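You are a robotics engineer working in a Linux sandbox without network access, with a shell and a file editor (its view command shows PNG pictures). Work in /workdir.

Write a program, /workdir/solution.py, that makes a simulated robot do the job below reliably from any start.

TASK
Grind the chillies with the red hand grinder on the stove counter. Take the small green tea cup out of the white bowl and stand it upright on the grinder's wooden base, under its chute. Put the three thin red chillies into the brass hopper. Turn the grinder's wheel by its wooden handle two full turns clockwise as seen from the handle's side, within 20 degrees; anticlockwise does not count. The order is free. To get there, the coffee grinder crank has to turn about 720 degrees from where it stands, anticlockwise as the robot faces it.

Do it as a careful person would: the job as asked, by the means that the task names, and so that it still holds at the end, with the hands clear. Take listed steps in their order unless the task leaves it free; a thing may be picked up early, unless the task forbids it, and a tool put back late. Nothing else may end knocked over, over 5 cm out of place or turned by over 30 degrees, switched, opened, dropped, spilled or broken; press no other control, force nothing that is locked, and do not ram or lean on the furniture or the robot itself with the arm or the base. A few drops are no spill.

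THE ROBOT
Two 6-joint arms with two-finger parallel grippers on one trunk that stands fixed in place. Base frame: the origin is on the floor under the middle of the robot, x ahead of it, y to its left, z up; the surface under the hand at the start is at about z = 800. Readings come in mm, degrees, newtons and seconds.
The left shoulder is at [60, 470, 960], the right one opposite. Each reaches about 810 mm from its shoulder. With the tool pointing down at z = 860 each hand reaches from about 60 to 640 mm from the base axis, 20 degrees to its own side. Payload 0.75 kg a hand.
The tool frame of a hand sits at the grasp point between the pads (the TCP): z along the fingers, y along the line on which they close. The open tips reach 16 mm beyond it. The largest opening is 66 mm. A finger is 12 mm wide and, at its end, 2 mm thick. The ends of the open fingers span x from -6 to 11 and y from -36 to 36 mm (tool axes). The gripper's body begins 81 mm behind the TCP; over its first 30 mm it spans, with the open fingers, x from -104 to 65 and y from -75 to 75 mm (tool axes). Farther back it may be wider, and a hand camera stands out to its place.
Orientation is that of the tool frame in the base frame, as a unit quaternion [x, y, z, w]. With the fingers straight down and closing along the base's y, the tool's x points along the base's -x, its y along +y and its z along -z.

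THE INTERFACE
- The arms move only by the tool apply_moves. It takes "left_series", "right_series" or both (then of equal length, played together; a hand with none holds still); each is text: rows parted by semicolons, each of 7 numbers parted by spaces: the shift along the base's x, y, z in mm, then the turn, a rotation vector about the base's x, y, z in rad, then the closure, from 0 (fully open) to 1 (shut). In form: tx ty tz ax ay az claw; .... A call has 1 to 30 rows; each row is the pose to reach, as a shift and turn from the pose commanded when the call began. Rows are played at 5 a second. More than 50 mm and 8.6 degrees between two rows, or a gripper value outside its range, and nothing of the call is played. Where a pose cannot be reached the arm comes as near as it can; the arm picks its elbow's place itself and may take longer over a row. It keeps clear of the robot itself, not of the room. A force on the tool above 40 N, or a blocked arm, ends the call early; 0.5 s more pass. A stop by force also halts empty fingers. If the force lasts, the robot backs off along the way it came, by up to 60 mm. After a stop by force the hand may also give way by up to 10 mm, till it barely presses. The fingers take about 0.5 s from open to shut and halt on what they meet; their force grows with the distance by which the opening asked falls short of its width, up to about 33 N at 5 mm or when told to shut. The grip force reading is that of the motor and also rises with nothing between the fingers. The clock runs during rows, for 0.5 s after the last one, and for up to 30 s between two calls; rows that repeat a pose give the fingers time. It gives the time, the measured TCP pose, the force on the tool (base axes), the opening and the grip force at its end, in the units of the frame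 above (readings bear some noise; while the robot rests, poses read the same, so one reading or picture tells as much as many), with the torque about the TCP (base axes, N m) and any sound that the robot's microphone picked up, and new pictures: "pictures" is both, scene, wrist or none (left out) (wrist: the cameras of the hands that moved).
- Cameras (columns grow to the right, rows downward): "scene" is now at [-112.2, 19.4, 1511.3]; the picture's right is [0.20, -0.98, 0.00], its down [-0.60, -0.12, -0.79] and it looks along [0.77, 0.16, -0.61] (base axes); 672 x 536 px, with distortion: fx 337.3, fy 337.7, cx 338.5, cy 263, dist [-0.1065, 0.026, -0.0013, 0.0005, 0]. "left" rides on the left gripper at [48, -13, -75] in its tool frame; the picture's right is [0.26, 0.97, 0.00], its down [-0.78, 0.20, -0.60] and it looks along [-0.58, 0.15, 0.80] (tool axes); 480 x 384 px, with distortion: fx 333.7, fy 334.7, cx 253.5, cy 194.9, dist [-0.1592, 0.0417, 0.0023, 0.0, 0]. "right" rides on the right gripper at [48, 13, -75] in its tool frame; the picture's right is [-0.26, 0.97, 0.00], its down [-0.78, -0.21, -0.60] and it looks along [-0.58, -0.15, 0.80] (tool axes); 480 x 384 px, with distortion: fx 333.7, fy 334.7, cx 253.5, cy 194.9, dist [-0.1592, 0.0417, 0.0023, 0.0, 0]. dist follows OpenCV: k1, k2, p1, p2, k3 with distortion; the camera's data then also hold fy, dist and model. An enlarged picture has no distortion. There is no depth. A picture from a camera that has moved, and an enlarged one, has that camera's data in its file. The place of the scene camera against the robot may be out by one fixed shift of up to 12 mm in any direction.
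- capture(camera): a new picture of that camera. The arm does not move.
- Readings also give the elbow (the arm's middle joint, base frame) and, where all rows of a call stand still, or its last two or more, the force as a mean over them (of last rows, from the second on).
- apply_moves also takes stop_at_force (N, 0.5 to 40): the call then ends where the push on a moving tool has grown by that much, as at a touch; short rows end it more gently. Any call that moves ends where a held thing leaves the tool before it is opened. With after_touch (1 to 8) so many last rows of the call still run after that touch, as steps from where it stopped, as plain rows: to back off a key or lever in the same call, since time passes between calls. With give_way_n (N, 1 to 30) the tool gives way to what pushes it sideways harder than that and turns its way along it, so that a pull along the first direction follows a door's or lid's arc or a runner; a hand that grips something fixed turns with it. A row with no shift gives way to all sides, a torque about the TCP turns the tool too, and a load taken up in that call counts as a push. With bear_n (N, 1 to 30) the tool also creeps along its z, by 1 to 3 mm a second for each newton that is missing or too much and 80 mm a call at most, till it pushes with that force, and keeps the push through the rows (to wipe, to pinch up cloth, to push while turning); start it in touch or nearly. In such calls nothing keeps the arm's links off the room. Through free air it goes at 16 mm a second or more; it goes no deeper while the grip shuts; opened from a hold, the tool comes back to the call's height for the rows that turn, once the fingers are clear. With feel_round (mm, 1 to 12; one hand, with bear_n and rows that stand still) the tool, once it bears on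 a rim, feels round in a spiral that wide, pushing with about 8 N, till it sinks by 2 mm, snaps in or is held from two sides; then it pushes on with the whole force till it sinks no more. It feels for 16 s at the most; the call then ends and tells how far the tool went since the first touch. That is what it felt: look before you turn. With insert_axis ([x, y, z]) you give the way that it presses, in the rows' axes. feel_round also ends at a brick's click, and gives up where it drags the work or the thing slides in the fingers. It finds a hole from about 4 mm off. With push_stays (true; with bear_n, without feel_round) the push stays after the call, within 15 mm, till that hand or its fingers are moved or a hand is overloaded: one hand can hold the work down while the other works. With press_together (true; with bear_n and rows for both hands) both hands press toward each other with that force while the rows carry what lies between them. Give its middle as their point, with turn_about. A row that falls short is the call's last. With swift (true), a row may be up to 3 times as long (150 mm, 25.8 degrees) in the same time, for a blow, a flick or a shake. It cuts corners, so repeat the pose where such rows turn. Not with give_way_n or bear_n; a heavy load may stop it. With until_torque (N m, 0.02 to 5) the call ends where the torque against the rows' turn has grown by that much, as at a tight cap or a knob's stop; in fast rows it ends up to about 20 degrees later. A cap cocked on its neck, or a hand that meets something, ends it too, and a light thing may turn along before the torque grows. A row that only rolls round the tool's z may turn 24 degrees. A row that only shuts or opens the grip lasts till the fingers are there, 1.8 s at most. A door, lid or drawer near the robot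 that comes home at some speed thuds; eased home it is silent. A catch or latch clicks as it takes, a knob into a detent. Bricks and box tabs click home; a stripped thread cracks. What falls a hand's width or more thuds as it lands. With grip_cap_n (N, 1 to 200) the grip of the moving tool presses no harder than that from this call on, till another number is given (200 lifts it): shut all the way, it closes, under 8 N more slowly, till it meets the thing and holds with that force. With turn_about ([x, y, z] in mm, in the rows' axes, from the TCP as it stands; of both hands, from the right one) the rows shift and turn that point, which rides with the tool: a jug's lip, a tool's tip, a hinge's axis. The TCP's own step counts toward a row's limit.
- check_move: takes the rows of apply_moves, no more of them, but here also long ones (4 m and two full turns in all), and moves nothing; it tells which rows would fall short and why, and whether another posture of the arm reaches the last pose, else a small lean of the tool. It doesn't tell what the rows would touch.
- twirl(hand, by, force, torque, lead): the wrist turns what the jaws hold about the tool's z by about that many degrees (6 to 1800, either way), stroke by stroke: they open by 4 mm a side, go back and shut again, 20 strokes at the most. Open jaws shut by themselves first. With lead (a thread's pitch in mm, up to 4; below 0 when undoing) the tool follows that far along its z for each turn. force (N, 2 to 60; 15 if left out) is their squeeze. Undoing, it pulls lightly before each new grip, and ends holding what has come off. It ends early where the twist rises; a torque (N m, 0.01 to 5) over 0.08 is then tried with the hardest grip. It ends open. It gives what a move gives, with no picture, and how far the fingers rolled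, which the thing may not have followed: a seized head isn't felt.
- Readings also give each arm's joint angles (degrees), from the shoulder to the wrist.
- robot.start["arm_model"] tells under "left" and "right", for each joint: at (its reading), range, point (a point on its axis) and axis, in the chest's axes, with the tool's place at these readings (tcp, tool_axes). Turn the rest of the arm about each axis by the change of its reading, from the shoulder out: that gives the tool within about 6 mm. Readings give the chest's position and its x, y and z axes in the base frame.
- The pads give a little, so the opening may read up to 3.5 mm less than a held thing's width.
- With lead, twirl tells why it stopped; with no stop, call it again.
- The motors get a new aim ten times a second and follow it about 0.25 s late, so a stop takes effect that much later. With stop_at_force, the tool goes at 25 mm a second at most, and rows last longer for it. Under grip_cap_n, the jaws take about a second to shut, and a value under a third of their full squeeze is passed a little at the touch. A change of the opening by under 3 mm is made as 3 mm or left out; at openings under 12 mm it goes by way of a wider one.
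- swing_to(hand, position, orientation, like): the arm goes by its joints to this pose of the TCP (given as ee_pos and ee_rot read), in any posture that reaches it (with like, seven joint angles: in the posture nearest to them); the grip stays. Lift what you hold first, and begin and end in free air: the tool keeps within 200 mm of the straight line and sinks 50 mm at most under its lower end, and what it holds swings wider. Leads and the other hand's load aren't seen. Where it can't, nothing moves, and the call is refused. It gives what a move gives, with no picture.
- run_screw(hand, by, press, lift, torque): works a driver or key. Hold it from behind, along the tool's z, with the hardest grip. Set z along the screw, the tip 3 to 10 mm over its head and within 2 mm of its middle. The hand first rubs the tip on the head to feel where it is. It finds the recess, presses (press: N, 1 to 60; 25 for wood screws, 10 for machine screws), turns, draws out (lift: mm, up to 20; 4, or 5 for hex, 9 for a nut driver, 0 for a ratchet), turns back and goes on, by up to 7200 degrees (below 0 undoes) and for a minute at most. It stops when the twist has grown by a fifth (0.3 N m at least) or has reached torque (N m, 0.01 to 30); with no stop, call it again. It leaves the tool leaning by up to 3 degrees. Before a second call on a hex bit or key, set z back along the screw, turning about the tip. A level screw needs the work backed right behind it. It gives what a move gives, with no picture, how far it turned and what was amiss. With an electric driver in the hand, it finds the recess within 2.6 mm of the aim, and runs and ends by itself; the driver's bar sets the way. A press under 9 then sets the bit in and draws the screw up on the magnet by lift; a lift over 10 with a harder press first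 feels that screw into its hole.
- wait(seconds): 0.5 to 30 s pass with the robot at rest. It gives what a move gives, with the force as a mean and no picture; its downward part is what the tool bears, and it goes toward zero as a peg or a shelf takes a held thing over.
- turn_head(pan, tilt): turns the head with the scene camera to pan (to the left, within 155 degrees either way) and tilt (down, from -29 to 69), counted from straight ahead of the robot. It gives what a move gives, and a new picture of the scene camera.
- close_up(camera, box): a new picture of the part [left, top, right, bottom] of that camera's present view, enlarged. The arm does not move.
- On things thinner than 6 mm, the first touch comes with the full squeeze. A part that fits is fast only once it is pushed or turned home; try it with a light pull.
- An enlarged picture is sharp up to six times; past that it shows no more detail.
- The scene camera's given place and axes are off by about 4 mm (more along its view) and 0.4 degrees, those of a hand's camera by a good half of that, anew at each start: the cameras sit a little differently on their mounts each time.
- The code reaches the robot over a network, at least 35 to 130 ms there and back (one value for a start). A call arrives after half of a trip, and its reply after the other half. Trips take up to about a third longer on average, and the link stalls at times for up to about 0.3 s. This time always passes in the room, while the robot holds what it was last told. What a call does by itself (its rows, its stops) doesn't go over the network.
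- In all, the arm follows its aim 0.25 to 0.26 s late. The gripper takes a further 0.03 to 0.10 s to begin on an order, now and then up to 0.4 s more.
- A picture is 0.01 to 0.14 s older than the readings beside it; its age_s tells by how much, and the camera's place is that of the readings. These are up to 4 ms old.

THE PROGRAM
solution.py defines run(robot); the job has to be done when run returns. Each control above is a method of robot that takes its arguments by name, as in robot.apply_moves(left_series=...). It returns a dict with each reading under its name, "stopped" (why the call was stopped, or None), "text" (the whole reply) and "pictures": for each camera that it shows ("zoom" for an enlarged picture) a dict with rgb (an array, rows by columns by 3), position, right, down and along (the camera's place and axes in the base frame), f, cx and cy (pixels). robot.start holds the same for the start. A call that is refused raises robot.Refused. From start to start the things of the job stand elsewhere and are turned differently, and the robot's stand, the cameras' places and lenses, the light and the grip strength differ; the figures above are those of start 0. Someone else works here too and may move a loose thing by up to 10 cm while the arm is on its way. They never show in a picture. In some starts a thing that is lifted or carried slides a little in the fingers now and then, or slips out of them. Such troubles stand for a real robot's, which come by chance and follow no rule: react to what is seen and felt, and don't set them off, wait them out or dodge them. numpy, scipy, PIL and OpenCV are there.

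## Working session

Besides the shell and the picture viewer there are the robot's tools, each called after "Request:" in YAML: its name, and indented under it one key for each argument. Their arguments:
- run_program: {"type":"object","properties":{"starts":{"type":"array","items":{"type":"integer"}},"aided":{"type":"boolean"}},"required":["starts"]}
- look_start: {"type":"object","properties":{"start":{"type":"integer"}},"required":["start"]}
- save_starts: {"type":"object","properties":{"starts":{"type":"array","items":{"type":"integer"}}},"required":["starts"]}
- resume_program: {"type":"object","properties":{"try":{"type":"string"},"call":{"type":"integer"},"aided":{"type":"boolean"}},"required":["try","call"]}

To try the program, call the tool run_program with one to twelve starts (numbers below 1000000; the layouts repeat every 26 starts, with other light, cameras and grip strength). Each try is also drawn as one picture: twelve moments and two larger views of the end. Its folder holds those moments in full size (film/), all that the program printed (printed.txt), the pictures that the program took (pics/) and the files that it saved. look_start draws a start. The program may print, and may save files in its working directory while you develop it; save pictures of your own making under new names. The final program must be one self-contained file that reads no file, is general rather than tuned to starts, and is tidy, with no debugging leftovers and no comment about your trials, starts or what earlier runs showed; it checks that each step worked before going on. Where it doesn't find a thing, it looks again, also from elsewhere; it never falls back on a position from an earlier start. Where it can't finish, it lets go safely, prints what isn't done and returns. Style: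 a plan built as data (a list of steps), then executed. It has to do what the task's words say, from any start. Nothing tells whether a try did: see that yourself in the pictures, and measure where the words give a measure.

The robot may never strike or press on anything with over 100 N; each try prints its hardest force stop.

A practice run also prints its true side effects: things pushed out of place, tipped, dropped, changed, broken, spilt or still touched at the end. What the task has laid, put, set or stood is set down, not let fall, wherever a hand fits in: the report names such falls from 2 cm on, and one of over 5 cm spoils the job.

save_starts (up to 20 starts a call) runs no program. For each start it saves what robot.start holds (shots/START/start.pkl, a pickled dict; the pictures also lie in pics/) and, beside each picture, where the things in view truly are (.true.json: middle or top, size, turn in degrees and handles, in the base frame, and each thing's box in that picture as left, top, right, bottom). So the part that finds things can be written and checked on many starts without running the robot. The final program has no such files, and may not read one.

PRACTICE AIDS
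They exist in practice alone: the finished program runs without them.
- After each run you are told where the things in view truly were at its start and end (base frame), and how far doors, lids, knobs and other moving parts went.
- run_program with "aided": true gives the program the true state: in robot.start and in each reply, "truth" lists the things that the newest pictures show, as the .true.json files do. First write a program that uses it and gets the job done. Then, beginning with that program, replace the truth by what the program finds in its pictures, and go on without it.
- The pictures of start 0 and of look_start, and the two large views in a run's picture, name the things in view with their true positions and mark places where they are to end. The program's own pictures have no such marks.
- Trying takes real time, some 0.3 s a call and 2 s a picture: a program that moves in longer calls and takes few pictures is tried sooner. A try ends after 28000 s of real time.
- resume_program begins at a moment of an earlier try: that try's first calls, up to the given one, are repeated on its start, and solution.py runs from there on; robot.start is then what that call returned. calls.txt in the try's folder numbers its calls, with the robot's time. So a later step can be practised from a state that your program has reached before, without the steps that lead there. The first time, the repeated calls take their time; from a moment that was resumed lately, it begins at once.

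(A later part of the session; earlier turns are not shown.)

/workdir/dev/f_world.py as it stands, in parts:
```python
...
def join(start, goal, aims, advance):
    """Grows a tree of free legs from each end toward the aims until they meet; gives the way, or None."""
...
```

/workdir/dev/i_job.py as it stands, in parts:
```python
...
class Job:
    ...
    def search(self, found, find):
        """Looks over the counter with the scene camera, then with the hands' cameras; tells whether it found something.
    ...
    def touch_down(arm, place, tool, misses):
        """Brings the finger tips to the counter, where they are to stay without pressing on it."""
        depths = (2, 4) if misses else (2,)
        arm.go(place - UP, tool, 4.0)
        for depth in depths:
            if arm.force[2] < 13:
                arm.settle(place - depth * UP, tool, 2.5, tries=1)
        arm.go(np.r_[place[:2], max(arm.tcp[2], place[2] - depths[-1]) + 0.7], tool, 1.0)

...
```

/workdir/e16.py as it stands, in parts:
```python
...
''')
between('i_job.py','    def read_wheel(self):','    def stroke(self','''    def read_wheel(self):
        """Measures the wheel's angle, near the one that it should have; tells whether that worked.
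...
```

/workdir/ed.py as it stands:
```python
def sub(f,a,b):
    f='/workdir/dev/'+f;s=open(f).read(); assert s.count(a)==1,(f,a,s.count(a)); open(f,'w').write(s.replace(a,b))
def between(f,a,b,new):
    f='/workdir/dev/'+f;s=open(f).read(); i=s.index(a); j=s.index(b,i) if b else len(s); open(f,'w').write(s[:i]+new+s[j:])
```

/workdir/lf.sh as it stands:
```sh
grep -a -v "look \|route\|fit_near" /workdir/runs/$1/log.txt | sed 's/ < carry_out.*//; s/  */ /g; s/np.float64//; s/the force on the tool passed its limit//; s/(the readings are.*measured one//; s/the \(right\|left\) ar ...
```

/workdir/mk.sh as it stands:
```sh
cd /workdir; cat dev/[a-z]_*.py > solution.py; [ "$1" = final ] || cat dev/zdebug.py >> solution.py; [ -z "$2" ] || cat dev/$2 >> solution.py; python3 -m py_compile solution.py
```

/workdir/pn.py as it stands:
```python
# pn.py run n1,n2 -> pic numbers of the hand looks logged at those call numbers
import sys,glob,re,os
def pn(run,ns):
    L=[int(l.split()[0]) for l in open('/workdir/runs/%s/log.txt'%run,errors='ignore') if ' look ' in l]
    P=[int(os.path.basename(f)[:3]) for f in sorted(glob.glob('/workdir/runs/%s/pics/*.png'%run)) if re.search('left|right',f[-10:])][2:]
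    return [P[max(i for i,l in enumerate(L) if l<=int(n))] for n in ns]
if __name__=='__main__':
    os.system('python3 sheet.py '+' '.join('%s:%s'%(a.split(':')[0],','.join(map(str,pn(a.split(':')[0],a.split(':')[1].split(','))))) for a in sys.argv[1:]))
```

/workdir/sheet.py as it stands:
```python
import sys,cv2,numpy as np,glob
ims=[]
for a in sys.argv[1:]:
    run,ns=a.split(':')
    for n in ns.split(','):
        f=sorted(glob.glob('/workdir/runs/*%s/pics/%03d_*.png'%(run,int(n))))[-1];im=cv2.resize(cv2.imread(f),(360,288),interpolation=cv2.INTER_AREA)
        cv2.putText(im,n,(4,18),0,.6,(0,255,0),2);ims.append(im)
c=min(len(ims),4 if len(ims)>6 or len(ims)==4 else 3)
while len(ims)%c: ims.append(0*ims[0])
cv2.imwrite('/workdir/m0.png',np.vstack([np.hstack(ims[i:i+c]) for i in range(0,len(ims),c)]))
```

```bash
cd /workdir; sh lf.sh 024_start173 1 200 150 | grep -v FORCE | sed -n 1,75p; echo; sh lf.sh 024_start162 280 400 150 | grep -v FORCE | tail -22
```

```text
 10 1 find_cup True [ 631.2 -141.2 814. ] (13s)
 10 1 find_chillies ['[ 398.8 -178.4] -39 True', '[ 389.1 -275.4] -48 True', '[528.7 227.7] 9 True'] 
 10 1 survey [410.4 -36.4 800. ] -68.1 angle -0.7995595484972 lift -10.4 jars [[677, 152, 1027], [768, -610, 1045], [672, -548, 1045]] bowl [ 627.4 -1
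 18 37 prepare left 7.0 way [10, 180, -18, 32] z [ 17 2 -98] at [506 223 816] onward None (84s)
 22 52 find_chillies ['[528.2 228.9] -165 True', '[ 398.8 -178.4] -39 True', '[ 389.1 -275.4] -48 True'] 
 22 52 TROUBLE the chilli does not lie as expected < find_again < take_chilli < feed_chilli
 22 52 prepare left 11.6 way [-20, 180, -9, 32] z [ 33 8 -93] at [535 230 818] onward None (7s)
 27 69 settle at [529.1 229.4 838.8] off [-0.8 -0.1 1.6] f [-13.6 6.5 3.7] 
 29 72 settle at [536.4 231.2 816.1] off [-0.1 0.1 0.1] f [ 4. -1.7 5.9] 
 29 72 settle at [536.4 231.2 814.1] off [-0.1 0.1 2.1] f [ 4. -1.7 5.9] 
 31 76 grip ('left', (0, 10), 6.4) (7s)
 36 88 settle at [ 440.7 -27.3 1080.8] off [-0.2 1.6 1.5] f [ 1.5 -2. 7.2] 
 37 90 TROUBLE stopped in row 8 (left hand): the held thing left the tool; the commanded pose is now the measured one < play < follow < go < drop_chil
 49 128 prepare right 6.3 way [10, 180, -18, 32] z [ 11 -13 -98] at [ 374 -258 816] onward None (81s)
 54 142 settle at [ 372.8 -256.5 838.2] off [-0.7 -0.3 0.1] f [-0.5 -1.2 5.1] 
 55 143 settle at [ 375.3 -259.4 814.6] off [ 0.3 -0.4 1.1] f [1.1 1.8 6. ] 
 57 147 grip ('right', (0, 10), 0.0) (6s)
 57 147 TROUBLE the fingers did not close on the chilli < take_chilli < feed_chilli
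 60 150 prepare right 13.6 way [-40, 0, -18, 32] z [-49 40 -76] at [ 391 -172 813] onward None (8s)
 66 168 settle at [ 402.1 -181.1 830.7] off [ 0.8 -0.3 -0.1] f [2.3 0.4 4.9] 
 67 170 settle at [ 391.1 -172.1 811.9] off [-0. -0.5 -0.2] f [3.8 0.7 4.6] 
 67 170 settle at [ 391.1 -172.1 809.9] off [-0. -0.5 1.8] f [3.8 0.7 4.6] 
 69 174 TROUBLE stopped in row 3 (right hand): the held thing left the tool; the commanded pose is now the measured one < play < grip < take_chilli < 
 72 178 prepare right 8.2 way [10, 180, -18, 32] z [ 11 -13 -98] at [ 374 -258 816] onward None (7s)
 78 196 settle at [ 378.9 -250.9 838.2] off [-1.1 -1.2 -0.8] f [-1.9 -1.9 6. ] 
 79 198 settle at [ 381.4 -253.8 814.6] off [-0.3 -0.2 0.4] f [1.4 2.1 5.1] 
 79 198 settle at [ 381.4 -253.8 812.6] off [-0.3 -0.2 2.4] f [1.4 2.1 5.1] 
 81 202 TROUBLE stopped in row 3 (right hand): the held thing left the tool; the commanded pose is now the measured one < play < grip < take_chilli < 
 83 204 prepare right 13.9 way [-40, 0, -18, 32] z [-49 40 -76] at [ 391 -172 813] onward None (6s)
 89 221 settle at [ 401.6 -179.1 830.7] off [ 0.3 -0.1 -0.6] f [2.5 0.3 5. ] 
 90 223 settle at [ 390.6 -170.2 811.9] off [-0.8 -0.3 0.6] f [3.4 1.3 4.8] 
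 91 224 settle at [ 390.6 -170.2 809.9] off [ 1.5 0.9 -0.4] f [-11.2 -6. 4.9] 
 93 228 grip ('right', (0, 10), 7.2) (8s)
 98 241 settle at [ 439.9 -22.3 1073.9] off [-0.7 -1.1 -0.1] f [3. 2.1 6.2] 
 99 244 settle at [ 444.4 -14.5 1040.3] off [-1.2 -0.8 -0.2] f [2.6 2.1 5.8] 
101 248 prepare right 6.9 way [10, 180, -18, 32] z [ 11 -13 -98] at [ 374 -258 816] onward None (8s)
108 268 settle at [ 379.1 -249.6 838.2] off [0. 0.7 0.8] f [-8.8 -8.1 3.4] 
109 270 settle at [ 381.7 -252.5 814.6] off [ 0.2 -0.4 1.6] f [1.6 2.2 6.2] 
111 274 grip ('right', (0, 10), 0.0) (6s)
111 274 TROUBLE the fingers did not close on the chilli < take_chilli < feed_chilli
113 276 prepare right 7.7 way [0, 180, -18, 32] z [ 0 0 -100] at [ 375 -259 816] onward None (11s)
119 288 settle at [ 385.7 -252.2 838.6] off [-1.4 -1.8 0.3] f [1.7 0.8 5.8] 
120 290 settle at [ 385.7 -252.2 814.6] off [-0.8 -0.5 -0. ] f [-1.1 -1.1 5.3] 
120 290 settle at [ 385.7 -252.2 812.6] off [-0.8 -0.5 2. ] f [-1.1 -1.1 5.3] 
122 294 grip ('right', (0, 10), 8.8) (7s)
127 306 settle at [ 439.9 -22.3 1087.8] off [-1. 0.2 -0.4] f [2.4 2. 6.2] 
128 308 settle at [ 445.6 -12.3 1056. ] off [-1.7 -0.4 0.5] f [1.3 1.1 6.8] 
130 312 prepare right 10.1 way [34, 0, 39] z [ 44 34 -82] at [ 629 -142 860] onward None 
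134 321 find_cup True [ 629.1 -142.2 814. ] 
135 325 settle at [ 617.9 -150.9 878.4] off [-0.3 0.2 0.6] f [-17.4 -11.9 1.1] 
136 325 find_cup True [ 629. -142.5 814. ] 
141 331 settle at [ 627.5 -143.6 860.2] off [ 0.1 0.2 -0.7] f [ 4.4 2.2 -6.1] (8s)
142 333 grip ('right', (0, 18), 57.9) 
149 351 settle at [360.7 -54.6 878.2] off [0. 0.3 0.9] f [ 6.5 13.2 -6.5] 
153 357 find_cup True [361.5 -55.4 818. ] 
162 366 find_chillies [] 
162 366 find_cup True [363.8 -55.9 818. ] 
164 366 read_wheel True -0.7973788380622864 
164 366 prepare 34 r159:75/180 r279:45/180 r459:75/210 r599:45/165 r719:45/225 (6s)
169 384 settle at [ 403.1 -159.3 960.9] off [-0.4 -0.1 0.2] f [-2.2 -0.9 -7.1] 
170 386 grip ('right', (0, 12), 23.4) (6s)
175 402 stroke right 1 -1-159 (90s)
181 417 settle at [547.1 -87.3 991.6] off [-1.1 -0.4 0.7] f [-12.3 -7.6 4.7] 
182 420 grip ('right', (0, 12), 22.4) (7s)
186 434 stroke right -1 159-279 (87s)
191 446 settle at [ 466.3 -133.9 880.4] off [-0.3 0.4 -0.9] f [-12.3 -5.4 5.4] 
192 449 grip ('right', (0, 12), 23.2) (7s)
197 466 stroke right 1 279-459 (93s)
204 478 settle at [ 489.5 -114.3 1047.5] off [1.1 0.9 0. ] f [ 0.2 -0.1 -8.4] (11s)
205 480 grip ('right', (0, 12), 21.1) (7s)
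210 497 stroke right 1 459-599 (95s)
213 503 settle at [ 518.1 -102.7 888.6] off [-0.6 -1.2 -0.4] f [-10.8 -7.1 5.5] 
214 506 grip ('right', (0, 12), 22.2) (8s)
218 520 stroke right 1 599-719 (73s)
220 525 read_wheel True 715.5711643844843 
```

```bash
cd /workdir; for s in 181 158; do echo == $s; grep -n -B7 -A6 "^ *[0-9]* *[0-9]* STOP" runs/024_start$s/log.txt | cut -c1-150 | grep -v " look \|route"; done; echo == 176;  sh lf.sh 024_start176 1 60 150 | head -20
```

```text
== 181
74- 87   215 settle at [ 723.1 -139.9  875.7] off [-0.2  0.2  0.6] f [-19.8 -12.7   3.2] (11s)
76- 88   215 find_cup False [ 744.2 -132.5  814. ]  
77- 89   218 FORCE right [-30.8, -17.1, 3.7]
78- 93   222 settle at [ 747.6 -131.7  863.1] off [0.4 1.  2.8] f [19.5 12.   4.6] (14s)
79- 94   224 grip ('right', (0, 18), 54.6) (6s)
81: 96   230 STOP apply_moves t: 230.4 | left_ee_pos: [297.0, 468.4, 1156.7] | left_ee_rot: [0.001, 1.0, -0.002, -0.004] | left_force: [-0.9, 0.8, -2.
82- 96   230 FORCE right [-31.4, -20.0, -5.1]
83- 96   230 TROUBLE the right arm was stopped: stopped in row 7 (right hand): the force on the tool passed its limit at 40 N (the readings are from a
85: 98   233 STOP apply_moves t: 233.2 | left_ee_pos: [296.9, 468.4, 1156.7] | left_ee_rot: [0.001, 1.0, -0.002, -0.004] | left_force: [-0.9, 0.4, -1.
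86- 98   233 FORCE right [-29.5, -17.9, -5.5]
87- 98   233 TROUBLE the right arm was stopped: stopped in row 3 (right hand): the force on the tool passed its limit at 40 N (the readings are from a
89-102   244 fit_near 0.60 [488.6  -9.2 800. ] -50.8 
91-105   248 settle at [444.1 -42.7 881.1] off [ 1.3 -0.1 -0.1] f [ -9.1 -20.9   2.1] 
== 158
88-118   282 FORCE right [-8.5, -28.0, 0.2]
89-119   282 fit_near 0.71 [501.   90.8 800. ] -90.0 
91-121   285 FORCE right [-13.8, -35.0, 0.3]
92-122   286 FORCE right [-14.2, -34.0, 1.0]
93-122   286 settle at [441.9  89.1 873.7] off [1.  1.3 0. ] f [-14.2 -34.    1. ] 
94-124   290 grip ('right', (66.0,), 66.0) (5s)
95:125   292 STOP apply_moves t: 291.6 | left_ee_pos: [297.0, 470.4, 1158.2] | left_ee_rot: [-0.002, 1.0, -0.002, -0.004] | left_force: [0.0, 1.4, -1.
96-125   292 TROUBLE the right arm was stopped: stopped in row 4 (right hand): the force on the tool passed its limit at 40 N (the readings are from a
97-127   294 FORCE right [12.9, 30.0, -5.0]
99-130   302 fit_near 0.73 [500.8  90.5 800. ] -89.7 
100-136   302 find_chillies [] 
101-136   302 find_cup True [446.2  90.  818. ]  
== 176
 12 10 find_cup False None 
 12 10 find_chillies ['[ -1.6 786. ] 135 True', '[221.4 888.9] 85 True'] 
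 12 10 survey [114.4 877.4 800. ] -0.2 angle -0.6823264062404633 lift -5.4 jars [[-14, 1088, 1027]] bowl None (20s)
 19 10 find_cup False None 
 29 51 find_cup False None 
 33 57 find_cup False None 
 35 64 find_cup False None 
 37 72 find_cup False None 
 39 77 find_cup False None 
 43 83 find_cup False None 
 45 90 find_cup False None 
 47 94 find_cup False None 
 47 94 TROUBLE the cup is nowhere to be seen < find_cup
 55 100 find_cup False None 
 57 107 find_cup False None 
 60 113 find_cup True [ 279.2 1029.8 814. ] (5s)
 60 113 prepare left 4.9 way [-10, 180, -9, 32] z [ 12 -12 -98] at [ 5 779 817] onward None (10s)
 66 135 settle at [ 3.1 781.3 839.3] off [-0.3 -0.8 0.5] f [-1.3 2.1 6.1] 
 67 137 settle at [ 5.9 778.6 815.6] off [0.1 0.6 1.4] f [-1.3 1.3 11. ] 
 69 140 grip ('left', (0, 10), 0.0) (5s)
```

```bash
cd /workdir; cat > t44.py <<'E'
import glob,re,numpy as np
rows=[]
for f in sorted(glob.glob('runs/02[0-4]_start*/log.txt')):
    L=open(f,errors='ignore').read().split('\n');way=None
    for i,l in enumerate(L):
        m=re.search(r'prepare (\w+) \S+ way \[(\S+), (\S+), (\S+), (\S+)\] z \[(.*?)\] at \[(.*?)\]',l)
        if m: way=m;s=[]
        m=re.search(r'settle at \[(.*?)\] off \[(.*?)\] f \[(.*?)\]',l)
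        if m and way: s.append([np.array(x.split(),float) for x in m.groups()])
        m=re.search(r"grip \('\w+', \(0, 10\), (\S+)\)",l)
        slip='left the tool' in l and '< grip < take_chilli' in l
        if (m or slip) and way and s:
            w=-1 if slip else float(m.group(1))
            nxt=' '.join(x for x in L[i+1:i+5] if 'TROUBLE' in x and 'take_chilli' in x)
            z=s[-1][0][2]+s[-1][1][2]-float(way.group(7).split()[2])
            rows.append((f[5:17],way.group(1),int(way.group(2)),int(way.group(4)),z,s[-1][2][2],w,bool(nxt)))
ok=[r for r in rows if r[6]>2.5 and not r[7]];bad=[r for r in rows if r not in ok]
print(len(ok),len(bad))
print('ok z',np.percentile([r[4] for r in ok],[10,50,90]),'fz',np.percentile([r[5] for r in ok],[10,25,50,75,90]),'w',np.percentile([r[6] for r in ok],[10,50,90]))
for r in bad: print(r[0],r[1],r[2],r[3],'z %.1f fz %.1f w %.1f'%r[4:7],r[7])
for h in (-18,-9,0): print(h,sum(r[3]==h for r in ok),sum(r[3]==h for r in bad))
E
python3 t44.py
```

```text
151 16
ok z [-1.4 -0.2  1.2] fz [ 4.2   5.15  6.2   8.55 13.4 ] w [6.5 7.6 8.4]
020_start30/ left 20 -18 z 1.3 fz 13.3 w 8.3 True
021_start42/ right -30 -9 z 1.0 fz 6.4 w 5.9 True
021_start84/ right 10 -18 z -0.7 fz 4.5 w 0.0 True
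023_start136 right 10 -18 z -0.4 fz 5.1 w 0.0 True
023_start145 left 0 -18 z -1.0 fz 6.6 w 0.0 True
023_start146 right -30 -9 z 0.9 fz 10.9 w 6.5 True
023_start149 right 0 -18 z 0.1 fz 6.8 w -1.0 False
023_start151 right -10 -18 z -1.0 fz 2.7 w 0.0 True
023_start151 right -10 -18 z -0.9 fz 4.8 w 8.7 True
023_start153 left 10 -18 z -0.7 fz -4.7 w 0.0 True
024_start159 right 20 -18 z 0.0 fz 4.0 w 0.0 True
024_start173 right 10 -18 z -0.3 fz 6.0 w 0.0 True
024_start173 right -40 -18 z -1.3 fz 4.6 w -1.0 False
024_start173 right 10 -18 z -1.0 fz 5.1 w -1.0 False
024_start173 right 10 -18 z 0.2 fz 6.2 w 0.0 True
024_start176 left -10 -9 z 0.0 fz 11.0 w 0.0 True
-18 131 13
-9 15 3
0 5 0
```

```bash
cd /workdir; cat > e17.py <<'E'
exec(open('ed.py').read())
sub('i_job.py','''        """Brings the finger tips to the counter, where they are to stay without pressing on it."""
        depths = (2, 4) if misses else (2,)
''','''        """Brings the finger tips to the counter, where they are to stay without pressing; deeper after misses."""
        depths = (2, 4.5, 7)[:1 + misses]
''')
E
python3 e17.py; sh mk.sh dev; awk 'length>120' dev/[a-z]_*.py | head
```

```text
(no output)
```

Request:
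run_program:
  starts: [168,194,184,186,190,192,193,195,203,202,183,201]

```text
start 168: the program ran to its end; ended at 433 s after 182 calls; force stops 0; side effects: chilli was let fall 3 cm into its place; picture: runs/025_start168/film.png
truly, at the start (base frame, mm): tea cup middle [685.0, -236.0, 837.0], turned -90.0 degrees; coffee grinder chute top [458.0, -7.0, 818.0], turned -105.0 degrees; chilli middle [518.0, -207.0, 805.0], turned -64.0 degrees; coffee grinder middle [508.0, -21.0, 936.0], turned -105.0 degrees; chilli middle [571.0, 125.0, 805.0], turned -172.0 degrees; chilli middle [496.0, -283.0, 805.0], turned -163.0 degrees; coffee grinder crank middle [509.0, -83.0, 962.0], turned to 0.1 degrees (shut 0.0, open 360.0)
truly, at the end (base frame, mm): tea cup middle [461.0, -8.0, 841.0], turned -123.0 degrees; coffee grinder chute top [458.0, -7.0, 818.0], turned -105.0 degrees; chilli middle [544.0, -37.0, 1025.0], turned -138.0 degrees; coffee grinder middle [508.0, -21.0, 936.0], turned -105.0 degrees; chilli middle [526.0, -38.0, 1021.0], turned 154.0 degrees; coffee grinder crank middle [509.0, -83.0, 961.0], turned to -715.6 degrees (shut 0.0, open 360.0)
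truly, parts that move: coffee grinder crank turns from 0 (shut) to 360 (open) degrees: 0.1 at the start, -715.6 to 1.2 on the way, -715.6 at the end; hob right zone button slides from 0 (shut) to 2 (open) mm: -0 at the start, -0 to -0 on the way, -0 at the end; hob plus button slides from 0 (shut) to 2 (open) mm: -0 at the start, -0 to -0 on the way, -0 at the end; hob power button slides from 0 (shut) to 2 (open) mm: -0 at the start, -0 to -0 on the way, -0 at the end; hob minus button slides from 0 (shut) to 2 (open) mm: -0 at the start, -0 to -0 on the way, -0 at the end; kettle lid turns from 0 (shut) to 82 (open) degrees: -0 at the start, -0 to -0 on the way, -0 at the end
While trying to find the wheel's handle: the wheel's handle is not to be seen.
While trying to put the chillies into the hopper: the chilli does not lie as expected.
Done: put the chillies into the hopper.
Done: stand the cup under the chute.
Done: turn the wheel twice.
Done: put the grinder back.
Done: draw the hands back.

start 194: the program ran to its end; ended at 404 s after 168 calls; force stops 0; side effects: none; picture: runs/025_start194/film.png
truly, at the start (base frame, mm): tea cup middle [685.0, -236.0, 837.0], turned -90.0 degrees; coffee grinder chute top [458.0, -7.0, 818.0], turned -105.0 degrees; chilli middle [518.0, -207.0, 805.0], turned -64.0 degrees; coffee grinder middle [508.0, -21.0, 936.0], turned -105.0 degrees; chilli middle [571.0, 125.0, 805.0], turned -172.0 degrees; chilli middle [496.0, -283.0, 805.0], turned -163.0 degrees; coffee grinder crank middle [509.0, -83.0, 962.0], turned to 0.1 degrees (shut 0.0, open 360.0)
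truly, at the end (base frame, mm): tea cup middle [466.0, -12.0, 841.0], turned -132.0 degrees; coffee grinder chute top [458.0, -7.0, 818.0], turned -105.0 degrees; chilli middle [536.0, -30.0, 1025.0], turned -140.0 degrees; coffee grinder middle [508.0, -21.0, 936.0], turned -105.0 degrees; coffee grinder crank middle [509.0, -83.0, 961.0], turned to -716.9 degrees (shut 0.0, open 360.0)
truly, parts that move: coffee grinder crank turns from 0 (shut) to 360 (open) degrees: 0.1 at the start, -716.9 to 1.3 on the way, -716.9 at the end; hob right zone button slides from 0 (shut) to 2 (open) mm: -0 at the start, -0 to -0 on the way, -0 at the end; hob plus button slides from 0 (shut) to 2 (open) mm: -0 at the start, -0 to -0 on the way, -0 at the end; hob power button slides from 0 (shut) to 2 (open) mm: -0 at the start, -0 to -0 on the way, -0 at the end; hob minus button slides from 0 (shut) to 2 (open) mm: -0 at the start, -0 to -0 on the way, -0 at the end
While trying to find the wheel's handle: the wheel's handle is not to be seen.
Done: put the chillies into the hopper.
Done: stand the cup under the chute.
Done: turn the wheel twice.
Done: put the grinder back.
Done: draw the hands back.

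start 184: the program ran to its end; ended at 695 s after 294 calls; force stops 1, the hardest at 40 N; side effects: none; picture: runs/025_start184/film.png
truly, at the start (base frame, mm): tea cup middle [635.0, -86.0, 837.0], turned -90.0 degrees; coffee grinder chute top [455.0, 99.0, 818.0], turned -90.0 degrees; chilli middle [430.0, -198.0, 805.0], turned 66.0 degrees; coffee grinder middle [507.0, 99.0, 936.0], turned -90.0 degrees; chilli middle [332.0, 215.0, 805.0], turned -175.0 degrees; chilli middle [468.0, -124.0, 805.0], turned 128.0 degrees; coffee grinder crank middle [524.0, 40.0, 962.0], turned to 0.1 degrees (shut 0.0, open 360.0); hob right zone button middle [600.0, 490.0, 860.0], slid to -0.0 (shut 0.0, open 2.0); annatto oil bottle middle [660.0, -485.0, 918.0], turned -90.0 degrees
truly, at the end (base frame, mm): tea cup middle [453.0, 98.0, 841.0], turned -79.0 degrees; coffee grinder chute top [454.0, 98.0, 818.0], turned -90.0 degrees; chilli middle [542.0, 103.0, 1018.0], turned 145.0 degrees; coffee grinder middle [506.0, 98.0, 936.0], turned -90.0 degrees; chilli middle [533.0, 91.0, 1018.0], turned 140.0 degrees; chilli middle [539.0, 96.0, 1020.0], turned 142.0 degrees; coffee grinder crank middle [523.0, 38.0, 962.0], turned to -718.2 degrees (shut 0.0, open 360.0); hob right zone button middle [600.0, 490.0, 860.0], slid to -0.0 (shut 0.0, open 2.0); annatto oil bottle middle [660.0, -485.0, 918.0], turned -90.0 degrees; hob plus button middle [600.0, 620.0, 860.0], slid to -0.0 (shut 0.0, open 2.0)
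truly, parts that move: coffee grinder crank turns from 0 (shut) to 360 (open) degrees: 0.1 at the start, -718.2 to 0.6 on the way, -718.2 at the end; hob right zone button slides from 0 (shut) to 2 (open) mm: -0 at the start, -0 to -0 on the way, -0 at the end; hob plus button slides from 0 (shut) to 2 (open) mm: -0 at the start, -0 to -0 on the way, -0 at the end; hob power button slides from 0 (shut) to 2 (open) mm: -0 at the start, -0 to -0 on the way, -0 at the end
While trying to find the wheel's handle: the wheel's handle is not to be seen.
While trying to put the chillies into the hopper: the chilli does not lie as expected.
While trying to put the chillies into the hopper: the right arm was stopped: stopped in row 3 (right hand): the held thing left the tool; the commanded pose is now the measured one.
While trying to stand the cup under the chute: the right arm was stopped: stopped in row 4 (right hand): the force on the tool passed its limit at 40 N (the readings are from after the stop); the commanded pose is now the measured one.
Done: put the chillies into the hopper.
Done: stand the cup under the chute.
Done: turn the wheel twice.
Done: put the grinder back.
Done: draw the hands back.

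start 186: the program ran to its end; ended at 517 s after 222 calls; force stops 0; side effects: none; picture: runs/025_start186/film.png
truly, at the start (base frame, mm): tea cup middle [685.0, -136.0, 837.0], turned -90.0 degrees; coffee grinder chute top [468.0, 30.0, 818.0], turned -90.0 degrees; chilli middle [581.0, -315.0, 805.0], turned 109.0 degrees; coffee grinder middle [520.0, 30.0, 936.0], turned -90.0 degrees; chilli middle [557.0, 251.0, 805.0], turned 51.0 degrees; chilli middle [539.0, -199.0, 805.0], turned 66.0 degrees; coffee grinder crank middle [537.0, -29.0, 962.0], turned to 0.1 degrees (shut 0.0, open 360.0)
truly, at the end (base frame, mm): tea cup middle [467.0, 29.0, 841.0], turned -104.0 degrees; coffee grinder chute top [468.0, 30.0, 818.0], turned -90.0 degrees; chilli middle [571.0, 13.0, 1034.0], turned 141.0 degrees; coffee grinder middle [520.0, 30.0, 936.0], turned -90.0 degrees; coffee grinder crank middle [537.0, -30.0, 962.0], turned to -718.2 degrees (shut 0.0, open 360.0)
truly, parts that move: coffee grinder crank turns from 0 (shut) to 360 (open) degrees: 0.1 at the start, -718.2 to 1.6 on the way, -718.2 at the end; hob right zone button slides from 0 (shut) to 2 (open) mm: -0 at the start, -0 to -0 on the way, -0 at the end; hob plus button slides from 0 (shut) to 2 (open) mm: -0 at the start, -0 to -0 on the way, -0 at the end; hob power button slides from 0 (shut) to 2 (open) mm: -0 at the start, -0 to -0 on the way, -0 at the end; hob minus button slides from 0 (shut) to 2 (open) mm: -0 at the start, -0 to -0 on the way, -0 at the end; kettle lid turns from 0 (shut) to 82 (open) degrees: -0 at the start, -0 to -0 on the way, -0 at the end
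Done: put the chillies into the hopper.
Done: stand the cup under the chute.
Done: turn the wheel twice.
Done: put the grinder back.
Done: draw the hands back.

start 190: the program ran to its end; ended at 435 s after 191 calls; force stops 0; side effects: none; picture: runs/025_start190/film.png
truly, at the start (base frame, mm): tea cup middle [635.0, -136.0, 837.0], turned -90.0 degrees; coffee grinder chute top [418.0, 30.0, 818.0], turned -90.0 degrees; chilli middle [432.0, -191.0, 805.0], turned 10.0 degrees; coffee grinder middle [470.0, 30.0, 936.0], turned -90.0 degrees; chilli middle [483.0, 136.0, 805.0], turned -140.0 degrees; chilli middle [371.0, -94.0, 805.0], turned 33.0 degrees; coffee grinder crank middle [487.0, -29.0, 962.0], turned to 0.1 degrees (shut 0.0, open 360.0); hob right zone button middle [600.0, 440.0, 860.0], slid to -0.0 (shut 0.0, open 2.0); hob plus button middle [600.0, 570.0, 860.0], slid to -0.0 (shut 0.0, open 2.0); annatto oil bottle middle [660.0, -535.0, 918.0], turned -90.0 degrees
truly, at the end (base frame, mm): tea cup middle [426.0, 29.0, 841.0], turned -127.0 degrees; coffee grinder chute top [418.0, 30.0, 818.0], turned -90.0 degrees; chilli middle [518.0, 47.0, 1033.0], turned -140.0 degrees; coffee grinder middle [470.0, 30.0, 936.0], turned -90.0 degrees; chilli middle [503.0, 30.0, 1017.0], turned 128.0 degrees; chilli middle [514.0, 40.0, 1034.0], turned -126.0 degrees; coffee grinder crank middle [486.0, -30.0, 962.0], turned to -717.5 degrees (shut 0.0, open 360.0); hob right zone button middle [600.0, 440.0, 860.0], slid to -0.0 (shut 0.0, open 2.0); hob plus button middle [600.0, 570.0, 860.0], slid to -0.0 (shut 0.0, open 2.0)
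truly, parts that move: coffee grinder crank turns from 0 (shut) to 360 (open) degrees: 0.1 at the start, -717.5 to 0.1 on the way, -717.5 at the end; hob right zone button slides from 0 (shut) to 2 (open) mm: -0 at the start, -0 to -0 on the way, -0 at the end; hob plus button slides from 0 (shut) to 2 (open) mm: -0 at the start, -0 to -0 on the way, -0 at the end
Done: put the chillies into the hopper.
Done: stand the cup under the chute.
Done: turn the wheel twice.
Done: put the grinder back.
Done: draw the hands back.

start 192: the program ran to its end; ended at 555 s after 245 calls; force stops 0; side effects: none; picture: runs/025_start192/film.png
truly, at the start (base frame, mm): tea cup middle [685.0, -136.0, 837.0], turned -90.0 degrees; coffee grinder chute top [468.0, 30.0, 818.0], turned -90.0 degrees; chilli middle [541.0, -311.0, 805.0], turned 178.0 degrees; coffee grinder middle [520.0, 30.0, 936.0], turned -90.0 degrees; chilli middle [512.0, 208.0, 805.0], turned -141.0 degrees; chilli middle [483.0, -69.0, 805.0], turned -159.0 degrees; coffee grinder crank middle [537.0, -29.0, 962.0], turned to 0.1 degrees (shut 0.0, open 360.0)
truly, at the end (base frame, mm): tea cup middle [474.0, 30.0, 841.0], turned -117.0 degrees; coffee grinder chute top [467.0, 29.0, 818.0], turned -91.0 degrees; coffee grinder middle [519.0, 29.0, 936.0], turned -91.0 degrees; chilli middle [575.0, 12.0, 1044.0], turned 138.0 degrees; coffee grinder crank middle [535.0, -31.0, 961.0], turned to -716.0 degrees (shut 0.0, open 360.0)
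truly, parts that move: coffee grinder crank turns from 0 (shut) to 360 (open) degrees: 0.1 at the start, -716 to 0.7 on the way, -716 at the end; hob right zone button slides from 0 (shut) to 2 (open) mm: -0 at the start, -0 to -0 on the way, -0 at the end; hob plus button slides from 0 (shut) to 2 (open) mm: -0 at the start, -0 to -0 on the way, -0 at the end; hob power button slides from 0 (shut) to 2 (open) mm: -0 at the start, -0 to -0 on the way, -0 at the end; kettle lid turns from 0 (shut) to 82 (open) degrees: -0 at the start, -0 to -0 on the way, -0 at the end; hob minus button slides from 0 (shut) to 2 (open) mm: -0 at the start, -0 to -0 on the way, -0 at the end
While trying to find the wheel's handle: the wheel's handle is not to be seen.
Done: put the chillies into the hopper.
Done: stand the cup under the chute.
Done: turn the wheel twice.
Done: put the grinder back.
Done: draw the hands back.

start 193: the program ran to its end; ended at 428 s after 185 calls; force stops 0; side effects: none; picture: runs/025_start193/film.png
truly, at the start (base frame, mm): tea cup middle [635.0, -186.0, 837.0], turned -90.0 degrees; coffee grinder chute top [452.0, 23.0, 818.0], turned -98.0 degrees; chilli middle [462.0, -351.0, 805.0], turned -45.0 degrees; coffee grinder middle [503.0, 15.0, 936.0], turned -98.0 degrees; chilli middle [525.0, 161.0, 805.0], turned 114.0 degrees; chilli middle [367.0, -228.0, 805.0], turned 111.0 degrees; coffee grinder crank middle [512.0, -46.0, 962.0], turned to 0.1 degrees (shut 0.0, open 360.0); hob plus button middle [600.0, 520.0, 860.0], slid to -0.0 (shut 0.0, open 2.0); hob right zone button middle [600.0, 390.0, 860.0], slid to -0.0 (shut 0.0, open 2.0); hob power button middle [600.0, 590.0, 860.0], slid to -0.0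 (shut 0.0, open 2.0)
truly, at the end (base frame, mm): tea cup middle [450.0, 23.0, 841.0], turned -129.0 degrees; coffee grinder chute top [451.0, 22.0, 818.0], turned -99.0 degrees; chilli middle [533.0, 13.0, 1017.0], turned -138.0 degrees; coffee grinder middle [503.0, 15.0, 936.0], turned -99.0 degrees; chilli middle [525.0, 5.0, 1023.0], turned 138.0 degrees; chilli middle [540.0, 8.0, 1019.0], turned -134.0 degrees; coffee grinder crank middle [511.0, -47.0, 962.0], turned to -717.2 degrees (shut 0.0, open 360.0); hob plus button middle [600.0, 520.0, 860.0], slid to -0.0 (shut 0.0, open 2.0); hob right zone button middle [600.0, 390.0, 860.0], slid to -0.0 (shut 0.0, open 2.0); hob power button middle [600.0, 590.0, 860.0], slid to -0.0 (shut 0.0, open 2.0)
truly, parts that move: coffee grinder crank turns from 0 (shut) to 360 (open) degrees: 0.1 at the start, -717.2 to 2.5 on the way, -717.2 at the end; hob plus button slides from 0 (shut) to 2 (open) mm: -0 at the start, -0 to -0 on the way, -0 at the end; hob right zone button slides from 0 (shut) to 2 (open) mm: -0 at the start, -0 to -0 on the way, -0 at the end; hob power button slides from 0 (shut) to 2 (open) mm: -0 at the start, -0 to -0 on the way, -0 at the end
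Done: put the chillies into the hopper.
Done: stand the cup under the chute.
Done: turn the wheel twice.
Done: put the grinder back.
Done: draw the hands back.

start 195: the program ran to its end; ended at 406 s after 178 calls; force stops 0; side effects: none; picture: runs/025_start195/film.png
truly, at the start (base frame, mm): tea cup middle [685.0, -136.0, 837.0], turned -90.0 degrees; coffee grinder chute top [406.0, 20.0, 818.0], turned -93.0 degrees; chilli middle [523.0, -215.0, 805.0], turned -8.0 degrees; coffee grinder middle [458.0, 18.0, 936.0], turned -93.0 degrees; chilli middle [484.0, 197.0, 805.0], turned 92.0 degrees; chilli middle [436.0, -202.0, 805.0], turned 101.0 degrees; coffee grinder crank middle [472.0, -43.0, 962.0], turned to 0.1 degrees (shut 0.0, open 360.0)
truly, at the end (base frame, mm): tea cup middle [408.0, 18.0, 841.0], turned -130.0 degrees; coffee grinder chute top [406.0, 20.0, 818.0], turned -93.0 degrees; coffee grinder middle [458.0, 17.0, 936.0], turned -93.0 degrees; chilli middle [483.0, 9.0, 1024.0], turned 156.0 degrees; coffee grinder crank middle [472.0, -43.0, 962.0], turned to -717.2 degrees (shut 0.0, open 360.0)
truly, parts that move: coffee grinder crank turns from 0 (shut) to 360 (open) degrees: 0.1 at the start, -717.2 to 1.2 on the way, -717.2 at the end; hob right zone button slides from 0 (shut) to 2 (open) mm: -0 at the start, -0 to -0 on the way, -0 at the end; hob plus button slides from 0 (shut) to 2 (open) mm: -0 at the start, -0 to -0 on the way, -0 at the end; hob power button slides from 0 (shut) to 2 (open) mm: -0 at the start, -0 to -0 on the way, -0 at the end
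Done: put the chillies into the hopper.
Done: stand the cup under the chute.
Done: turn the wheel twice.
Done: put the grinder back.
Done: draw the hands back.

start 203: the program ran to its end; ended at 543 s after 240 calls; force stops 0; side effects: none; picture: runs/025_start203/film.png
truly, at the start (base frame, mm): tea cup middle [685.0, -86.0, 837.0], turned -90.0 degrees; coffee grinder chute top [468.0, 80.0, 818.0], turned -90.0 degrees; chilli middle [561.0, -338.0, 805.0], turned -83.0 degrees; coffee grinder middle [520.0, 80.0, 936.0], turned -90.0 degrees; chilli middle [474.0, 212.0, 805.0], turned 31.0 degrees; chilli middle [438.0, -81.0, 805.0], turned 80.0 degrees; coffee grinder crank middle [537.0, 21.0, 962.0], turned to 0.1 degrees (shut 0.0, open 360.0)
truly, at the end (base frame, mm): tea cup middle [471.0, 80.0, 841.0], turned -101.0 degrees; coffee grinder chute top [468.0, 80.0, 818.0], turned -90.0 degrees; coffee grinder middle [520.0, 80.0, 936.0], turned -90.0 degrees; chilli middle [550.0, 78.0, 1024.0], turned 124.0 degrees; coffee grinder crank middle [537.0, 20.0, 961.0], turned to -716.5 degrees (shut 0.0, open 360.0)
truly, parts that move: coffee grinder crank turns from 0 (shut) to 360 (open) degrees: 0.1 at the start, -716.5 to 0.1 on the way, -716.5 at the end; hob right zone button slides from 0 (shut) to 2 (open) mm: -0 at the start, -0 to -0 on the way, -0 at the end; hob plus button slides from 0 (shut) to 2 (open) mm: -0 at the start, -0 to -0 on the way, -0 at the end
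While trying to turn the wheel twice: the fingers did not close on the handle.
Done: put the chillies into the hopper.
Done: stand the cup under the chute.
Done: turn the wheel twice.
Done: put the grinder back.
Done: draw the hands back.

start 202: the program ran to its end; ended at 510 s after 211 calls; force stops 0; side effects: none; picture: runs/025_start202/film.png
truly, at the start (base frame, mm): tea cup middle [286.0, 1035.0, 837.0], turned 0.0 degrees; coffee grinder chute top [120.0, 818.0, 818.0], turned 0.0 degrees; chilli middle [403.0, 799.0, 805.0], turned -52.0 degrees; coffee grinder middle [120.0, 870.0, 936.0], turned 0.0 degrees; chilli middle [3.0, 780.0, 805.0], turned 135.0 degrees; chilli middle [227.0, 882.0, 805.0], turned 86.0 degrees; coffee grinder crank middle [179.0, 887.0, 962.0], turned to 0.1 degrees (shut 0.0, open 360.0); stock powder jar lid middle [-8.0, 1090.0, 1015.0], turned 0.0 degrees; stock powder jar middle [-8.0, 1090.0, 912.0], turned 0.0 degrees
truly, at the end (base frame, mm): tea cup middle [120.0, 818.0, 841.0], turned -73.0 degrees; coffee grinder chute top [120.0, 818.0, 818.0], turned 0.0 degrees; coffee grinder middle [120.0, 870.0, 936.0], turned 0.0 degrees; coffee grinder crank middle [179.0, 887.0, 962.0], turned to -717.8 degrees (shut 0.0, open 360.0)
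truly, parts that move: coffee grinder crank turns from 0 (shut) to 360 (open) degrees: 0.1 at the start, -717.8 to 1.6 on the way, -717.8 at the end; hob power button slides from 0 (shut) to 2 (open) mm: -0 at the start, -0 to -0 on the way, -0 at the end; hob right zone button slides from 0 (shut) to 2 (open) mm: -0 at the start, -0 to -0 on the way, -0 at the end
Done: put the chillies into the hopper.
Done: stand the cup under the chute.
Done: turn the wheel twice.
Done: put the grinder back.
Done: draw the hands back.

start 183: the program ran to its end; ended at 525 s after 218 calls; force stops 0; side effects: none; picture: runs/025_start183/film.png
truly, at the start (base frame, mm): tea cup middle [635.0, -86.0, 837.0], turned -90.0 degrees; coffee grinder chute top [432.0, 66.0, 818.0], turned 36.0 degrees; chilli middle [502.0, -129.0, 805.0], turned 94.0 degrees; coffee grinder middle [402.0, 109.0, 936.0], turned 36.0 degrees; chilli middle [513.0, 365.0, 805.0], turned -75.0 degrees; chilli middle [469.0, -277.0, 805.0], turned 136.0 degrees; coffee grinder crank middle [440.0, 157.0, 962.0], turned to 0.1 degrees (shut 0.0, open 360.0); hob right zone button middle [600.0, 490.0, 860.0], slid to -0.0 (shut 0.0, open 2.0); annatto oil bottle middle [660.0, -485.0, 918.0], turned -90.0 degrees; hob plus button middle [600.0, 620.0, 860.0], slid to -0.0 (shut 0.0, open 2.0)
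truly, at the end (base frame, mm): tea cup middle [433.0, 69.0, 841.0], turned -57.0 degrees; coffee grinder chute top [432.0, 67.0, 818.0], turned 36.0 degrees; chilli middle [393.0, 145.0, 1024.0], turned -90.0 degrees; coffee grinder middle [401.0, 109.0, 936.0], turned 36.0 degrees; chilli middle [379.0, 121.0, 1021.0], turned -178.0 degrees; chilli middle [384.0, 135.0, 1017.0], turned -110.0 degrees; coffee grinder crank middle [440.0, 157.0, 962.0], turned to -717.2 degrees (shut 0.0, open 360.0); hob right zone button middle [600.0, 490.0, 860.0], slid to -0.0 (shut 0.0, open 2.0)
truly, parts that move: coffee grinder crank turns from 0 (shut) to 360 (open) degrees: 0.1 at the start, -717.2 to 0.1 on the way, -717.2 at the end; hob right zone button slides from 0 (shut) to 2 (open) mm: -0 at the start, -0 to -0 on the way, -0 at the end; hob plus button slides from 0 (shut) to 2 (open) mm: -0 at the start, -0 to -0 on the way, -0 at the end; hob power button slides from 0 (shut) to 2 (open) mm: -0 at the start, -0 to -0 on the way, -0 at the end; hob minus button slides from 0 (shut) to 2 (open) mm: -0 at the start, -0 to -0 on the way, -0 at the end; kettle lid turns from 0 (shut) to 82 (open) degrees: -0 at the start, -0 to -0 on the way, -0 at the end
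While trying to find the wheel's handle: the wheel's handle is not to be seen.
Done: put the chillies into the hopper.
Done: stand the cup under the chute.
Done: turn the wheel twice.
Done: put the grinder back.
Done: draw the hands back.

start 201: the program ran to its end; ended at 648 s after 249 calls; force stops 1, the hardest at 40 N; side effects: none; picture: runs/025_start201/film.png
truly, at the start (base frame, mm): tea cup middle [635.0, -86.0, 837.0], turned -90.0 degrees; coffee grinder chute top [468.0, 113.0, 818.0], turned 33.0 degrees; chilli middle [445.0, -209.0, 805.0], turned -72.0 degrees; coffee grinder middle [440.0, 157.0, 936.0], turned 33.0 degrees; chilli middle [528.0, 339.0, 805.0], turned 150.0 degrees; chilli middle [496.0, -37.0, 805.0], turned -62.0 degrees; coffee grinder crank middle [481.0, 203.0, 962.0], turned to 0.1 degrees (shut 0.0, open 360.0); hob right zone button middle [600.0, 490.0, 860.0], slid to -0.0 (shut 0.0, open 2.0); annatto oil bottle middle [660.0, -485.0, 918.0], turned -90.0 degrees; hob plus button middle [600.0, 620.0, 860.0], slid to -0.0 (shut 0.0, open 2.0)
truly, at the end (base frame, mm): tea cup middle [467.0, 110.0, 841.0], turned -57.0 degrees; coffee grinder chute top [468.0, 113.0, 818.0], turned 33.0 degrees; coffee grinder middle [440.0, 157.0, 936.0], turned 33.0 degrees; chilli middle [423.0, 184.0, 1024.0], turned 109.0 degrees; coffee grinder crank middle [481.0, 203.0, 961.0], turned to -714.9 degrees (shut 0.0, open 360.0); hob right zone button middle [600.0, 490.0, 860.0], slid to -0.0 (shut 0.0, open 2.0); annatto oil bottle middle [660.0, -485.0, 918.0], turned -90.0 degrees
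truly, parts that move: coffee grinder crank turns from 0 (shut) to 360 (open) degrees: 0.1 at the start, -714.9 to 0.2 on the way, -714.9 at the end; hob right zone button slides from 0 (shut) to 2 (open) mm: -0 at the start, -0 to -0 on the way, -0 at the end; hob plus button slides from 0 (shut) to 2 (open) mm: -0 at the start, -0 to -0 on the way, -0 at the end; hob power button slides from 0 (shut) to 2 (open) mm: -0 at the start, -0 to -0 on the way, -0 at the end; kettle lid turns from 0 (shut) to 82 (open) degrees: -0 at the start, -0 to -0 on the way, -0 at the end; hob minus button slides from 0 (shut) to 2 (open) mm: -0 at the start, -0 to -0 on the way, -0 at the end
While trying to stand the cup under the chute: the right arm was stopped: stopped in row 4 (right hand): the force on the tool passed its limit at 40 N (the readings are from after the stop); the commanded pose is now the measured one.
Done: put the chillies into the hopper.
Done: stand the cup under the chute.
Done: turn the wheel twice.
Done: put the grinder back.
Done: draw the hands back.
```

```bash
cd /workdir; for s in 168 194 184 192 183; do echo == $s; grep -n "read_wheel\| look " runs/025_start$s/log.txt | head -12 | awk '{printf "%s:%s(%s) ", $2,$4,$5} END {print ""}'; done; grep -n -B9 -A8 "TROUBLE" runs/025_start203/log.txt | cut -c1-170 | grep -v route
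```

```text
== 168
13:look(right) 15:look(right) 18:look(right) 20:look(right) 24:look(right) 26:look(right) 26:read_wheel(False) 28:look(right) 28:read_wheel(True) 33:look(right) 42:look(right) 50:look(right) 
== 194
13:look(right) 15:look(right) 18:look(right) 20:look(right) 24:look(right) 26:look(right) 26:read_wheel(False) 28:look(right) 28:read_wheel(True) 33:look(right) 42:look(right) 50:look(right) 
== 184
13:look(left) 15:look(left) 18:look(left) 20:look(left) 24:look(left) 26:look(left) 26:read_wheel(False) 28:look(left) 28:read_wheel(True) 34:look(right) 36:look(right) 39:look(right) 
== 192
13:look(right) 15:look(right) 19:look(right) 21:look(right) 23:look(right) 27:look(right) 27:read_wheel(False) 29:look(right) 32:look(right) 32:read_wheel(True) 35:look(right) 45:look(right) 
== 183
13:look(left) 15:look(left) 17:look(left) 27:look(left) 29:look(left) 31:look(left) 31:read_wheel(False) 34:look(left) 39:look(left) 41:look(left) 41:read_wheel(True) 45:look(right) 
108-136   295 look right sightings 9 err [ 0.6 -6.7  3.  -0.1  0.3  0.5  0.3 -0.8 -1.9] nudge [0.1 0.2 0. ] 
109-136   295 read_wheel True 72.53662076592445 (10s)
110-136   295 prepare 54 r222:60/150 r282:45/180 r442:75/210 r582:60/150 r642:45/180 r793:75/210 (7s)
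111-137   304 grip ('right', (48.0,), 48.0) (13s)
113-141   312 fit_near 0.65 [519.9  72.9 800. ] -90.0 
114-143   315 settle at [ 523.8  -37.9 1041. ] off [ 0.7  0.1 -0.5] f [-17.7 -11.8   5.1] 
115-144   319 grip ('right', (0, 12), 0.0) (7s)
116:144   319 TROUBLE the fingers did not close on the handle < stroke < turn_wheel < carry_out < run < run
117-146   321 grip ('right', (32,), 32.1) 
118-148   324 fit_near 0.66 [519.9  72.9 800. ] -90.0 
120-150   328 grip ('right', (66.0,), 66.0) 
121-151   328 look right sightings 10 err [ 0.8 -6.8  3.5 -0.   0.3  0.6  0.3 -0.8 -1.9] nudge [-0.2  0.4  0.5] 
122-151   328 read_wheel True -0.48453752882778645 (10s)
123-151   328 prepare 54 r149:75/165 r219:60/150 r279:45/180 r439:75/210 r579:60/150 r629:45/180 r719:60/210 (7s)
124-152   338 grip ('right', (48.0,), 48.0) (14s)
```

```bash
cd /workdir; grep -n "read_wheel" runs/025_start203/log.txt | head -3; python3 pn.py 025_start168:20,24,26,28 025_start184:20,24,26,28 025_start192:21,23,27,29 025_start183:27,29,31,34 025_start203:20,22,136,151
```

```text
12: 21    32 read_wheel True 73.62627366185188 (57s)
109:136   295 read_wheel True 72.53662076592445 (10s)
122:151   328 read_wheel True -0.48453752882778645 (10s)
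```

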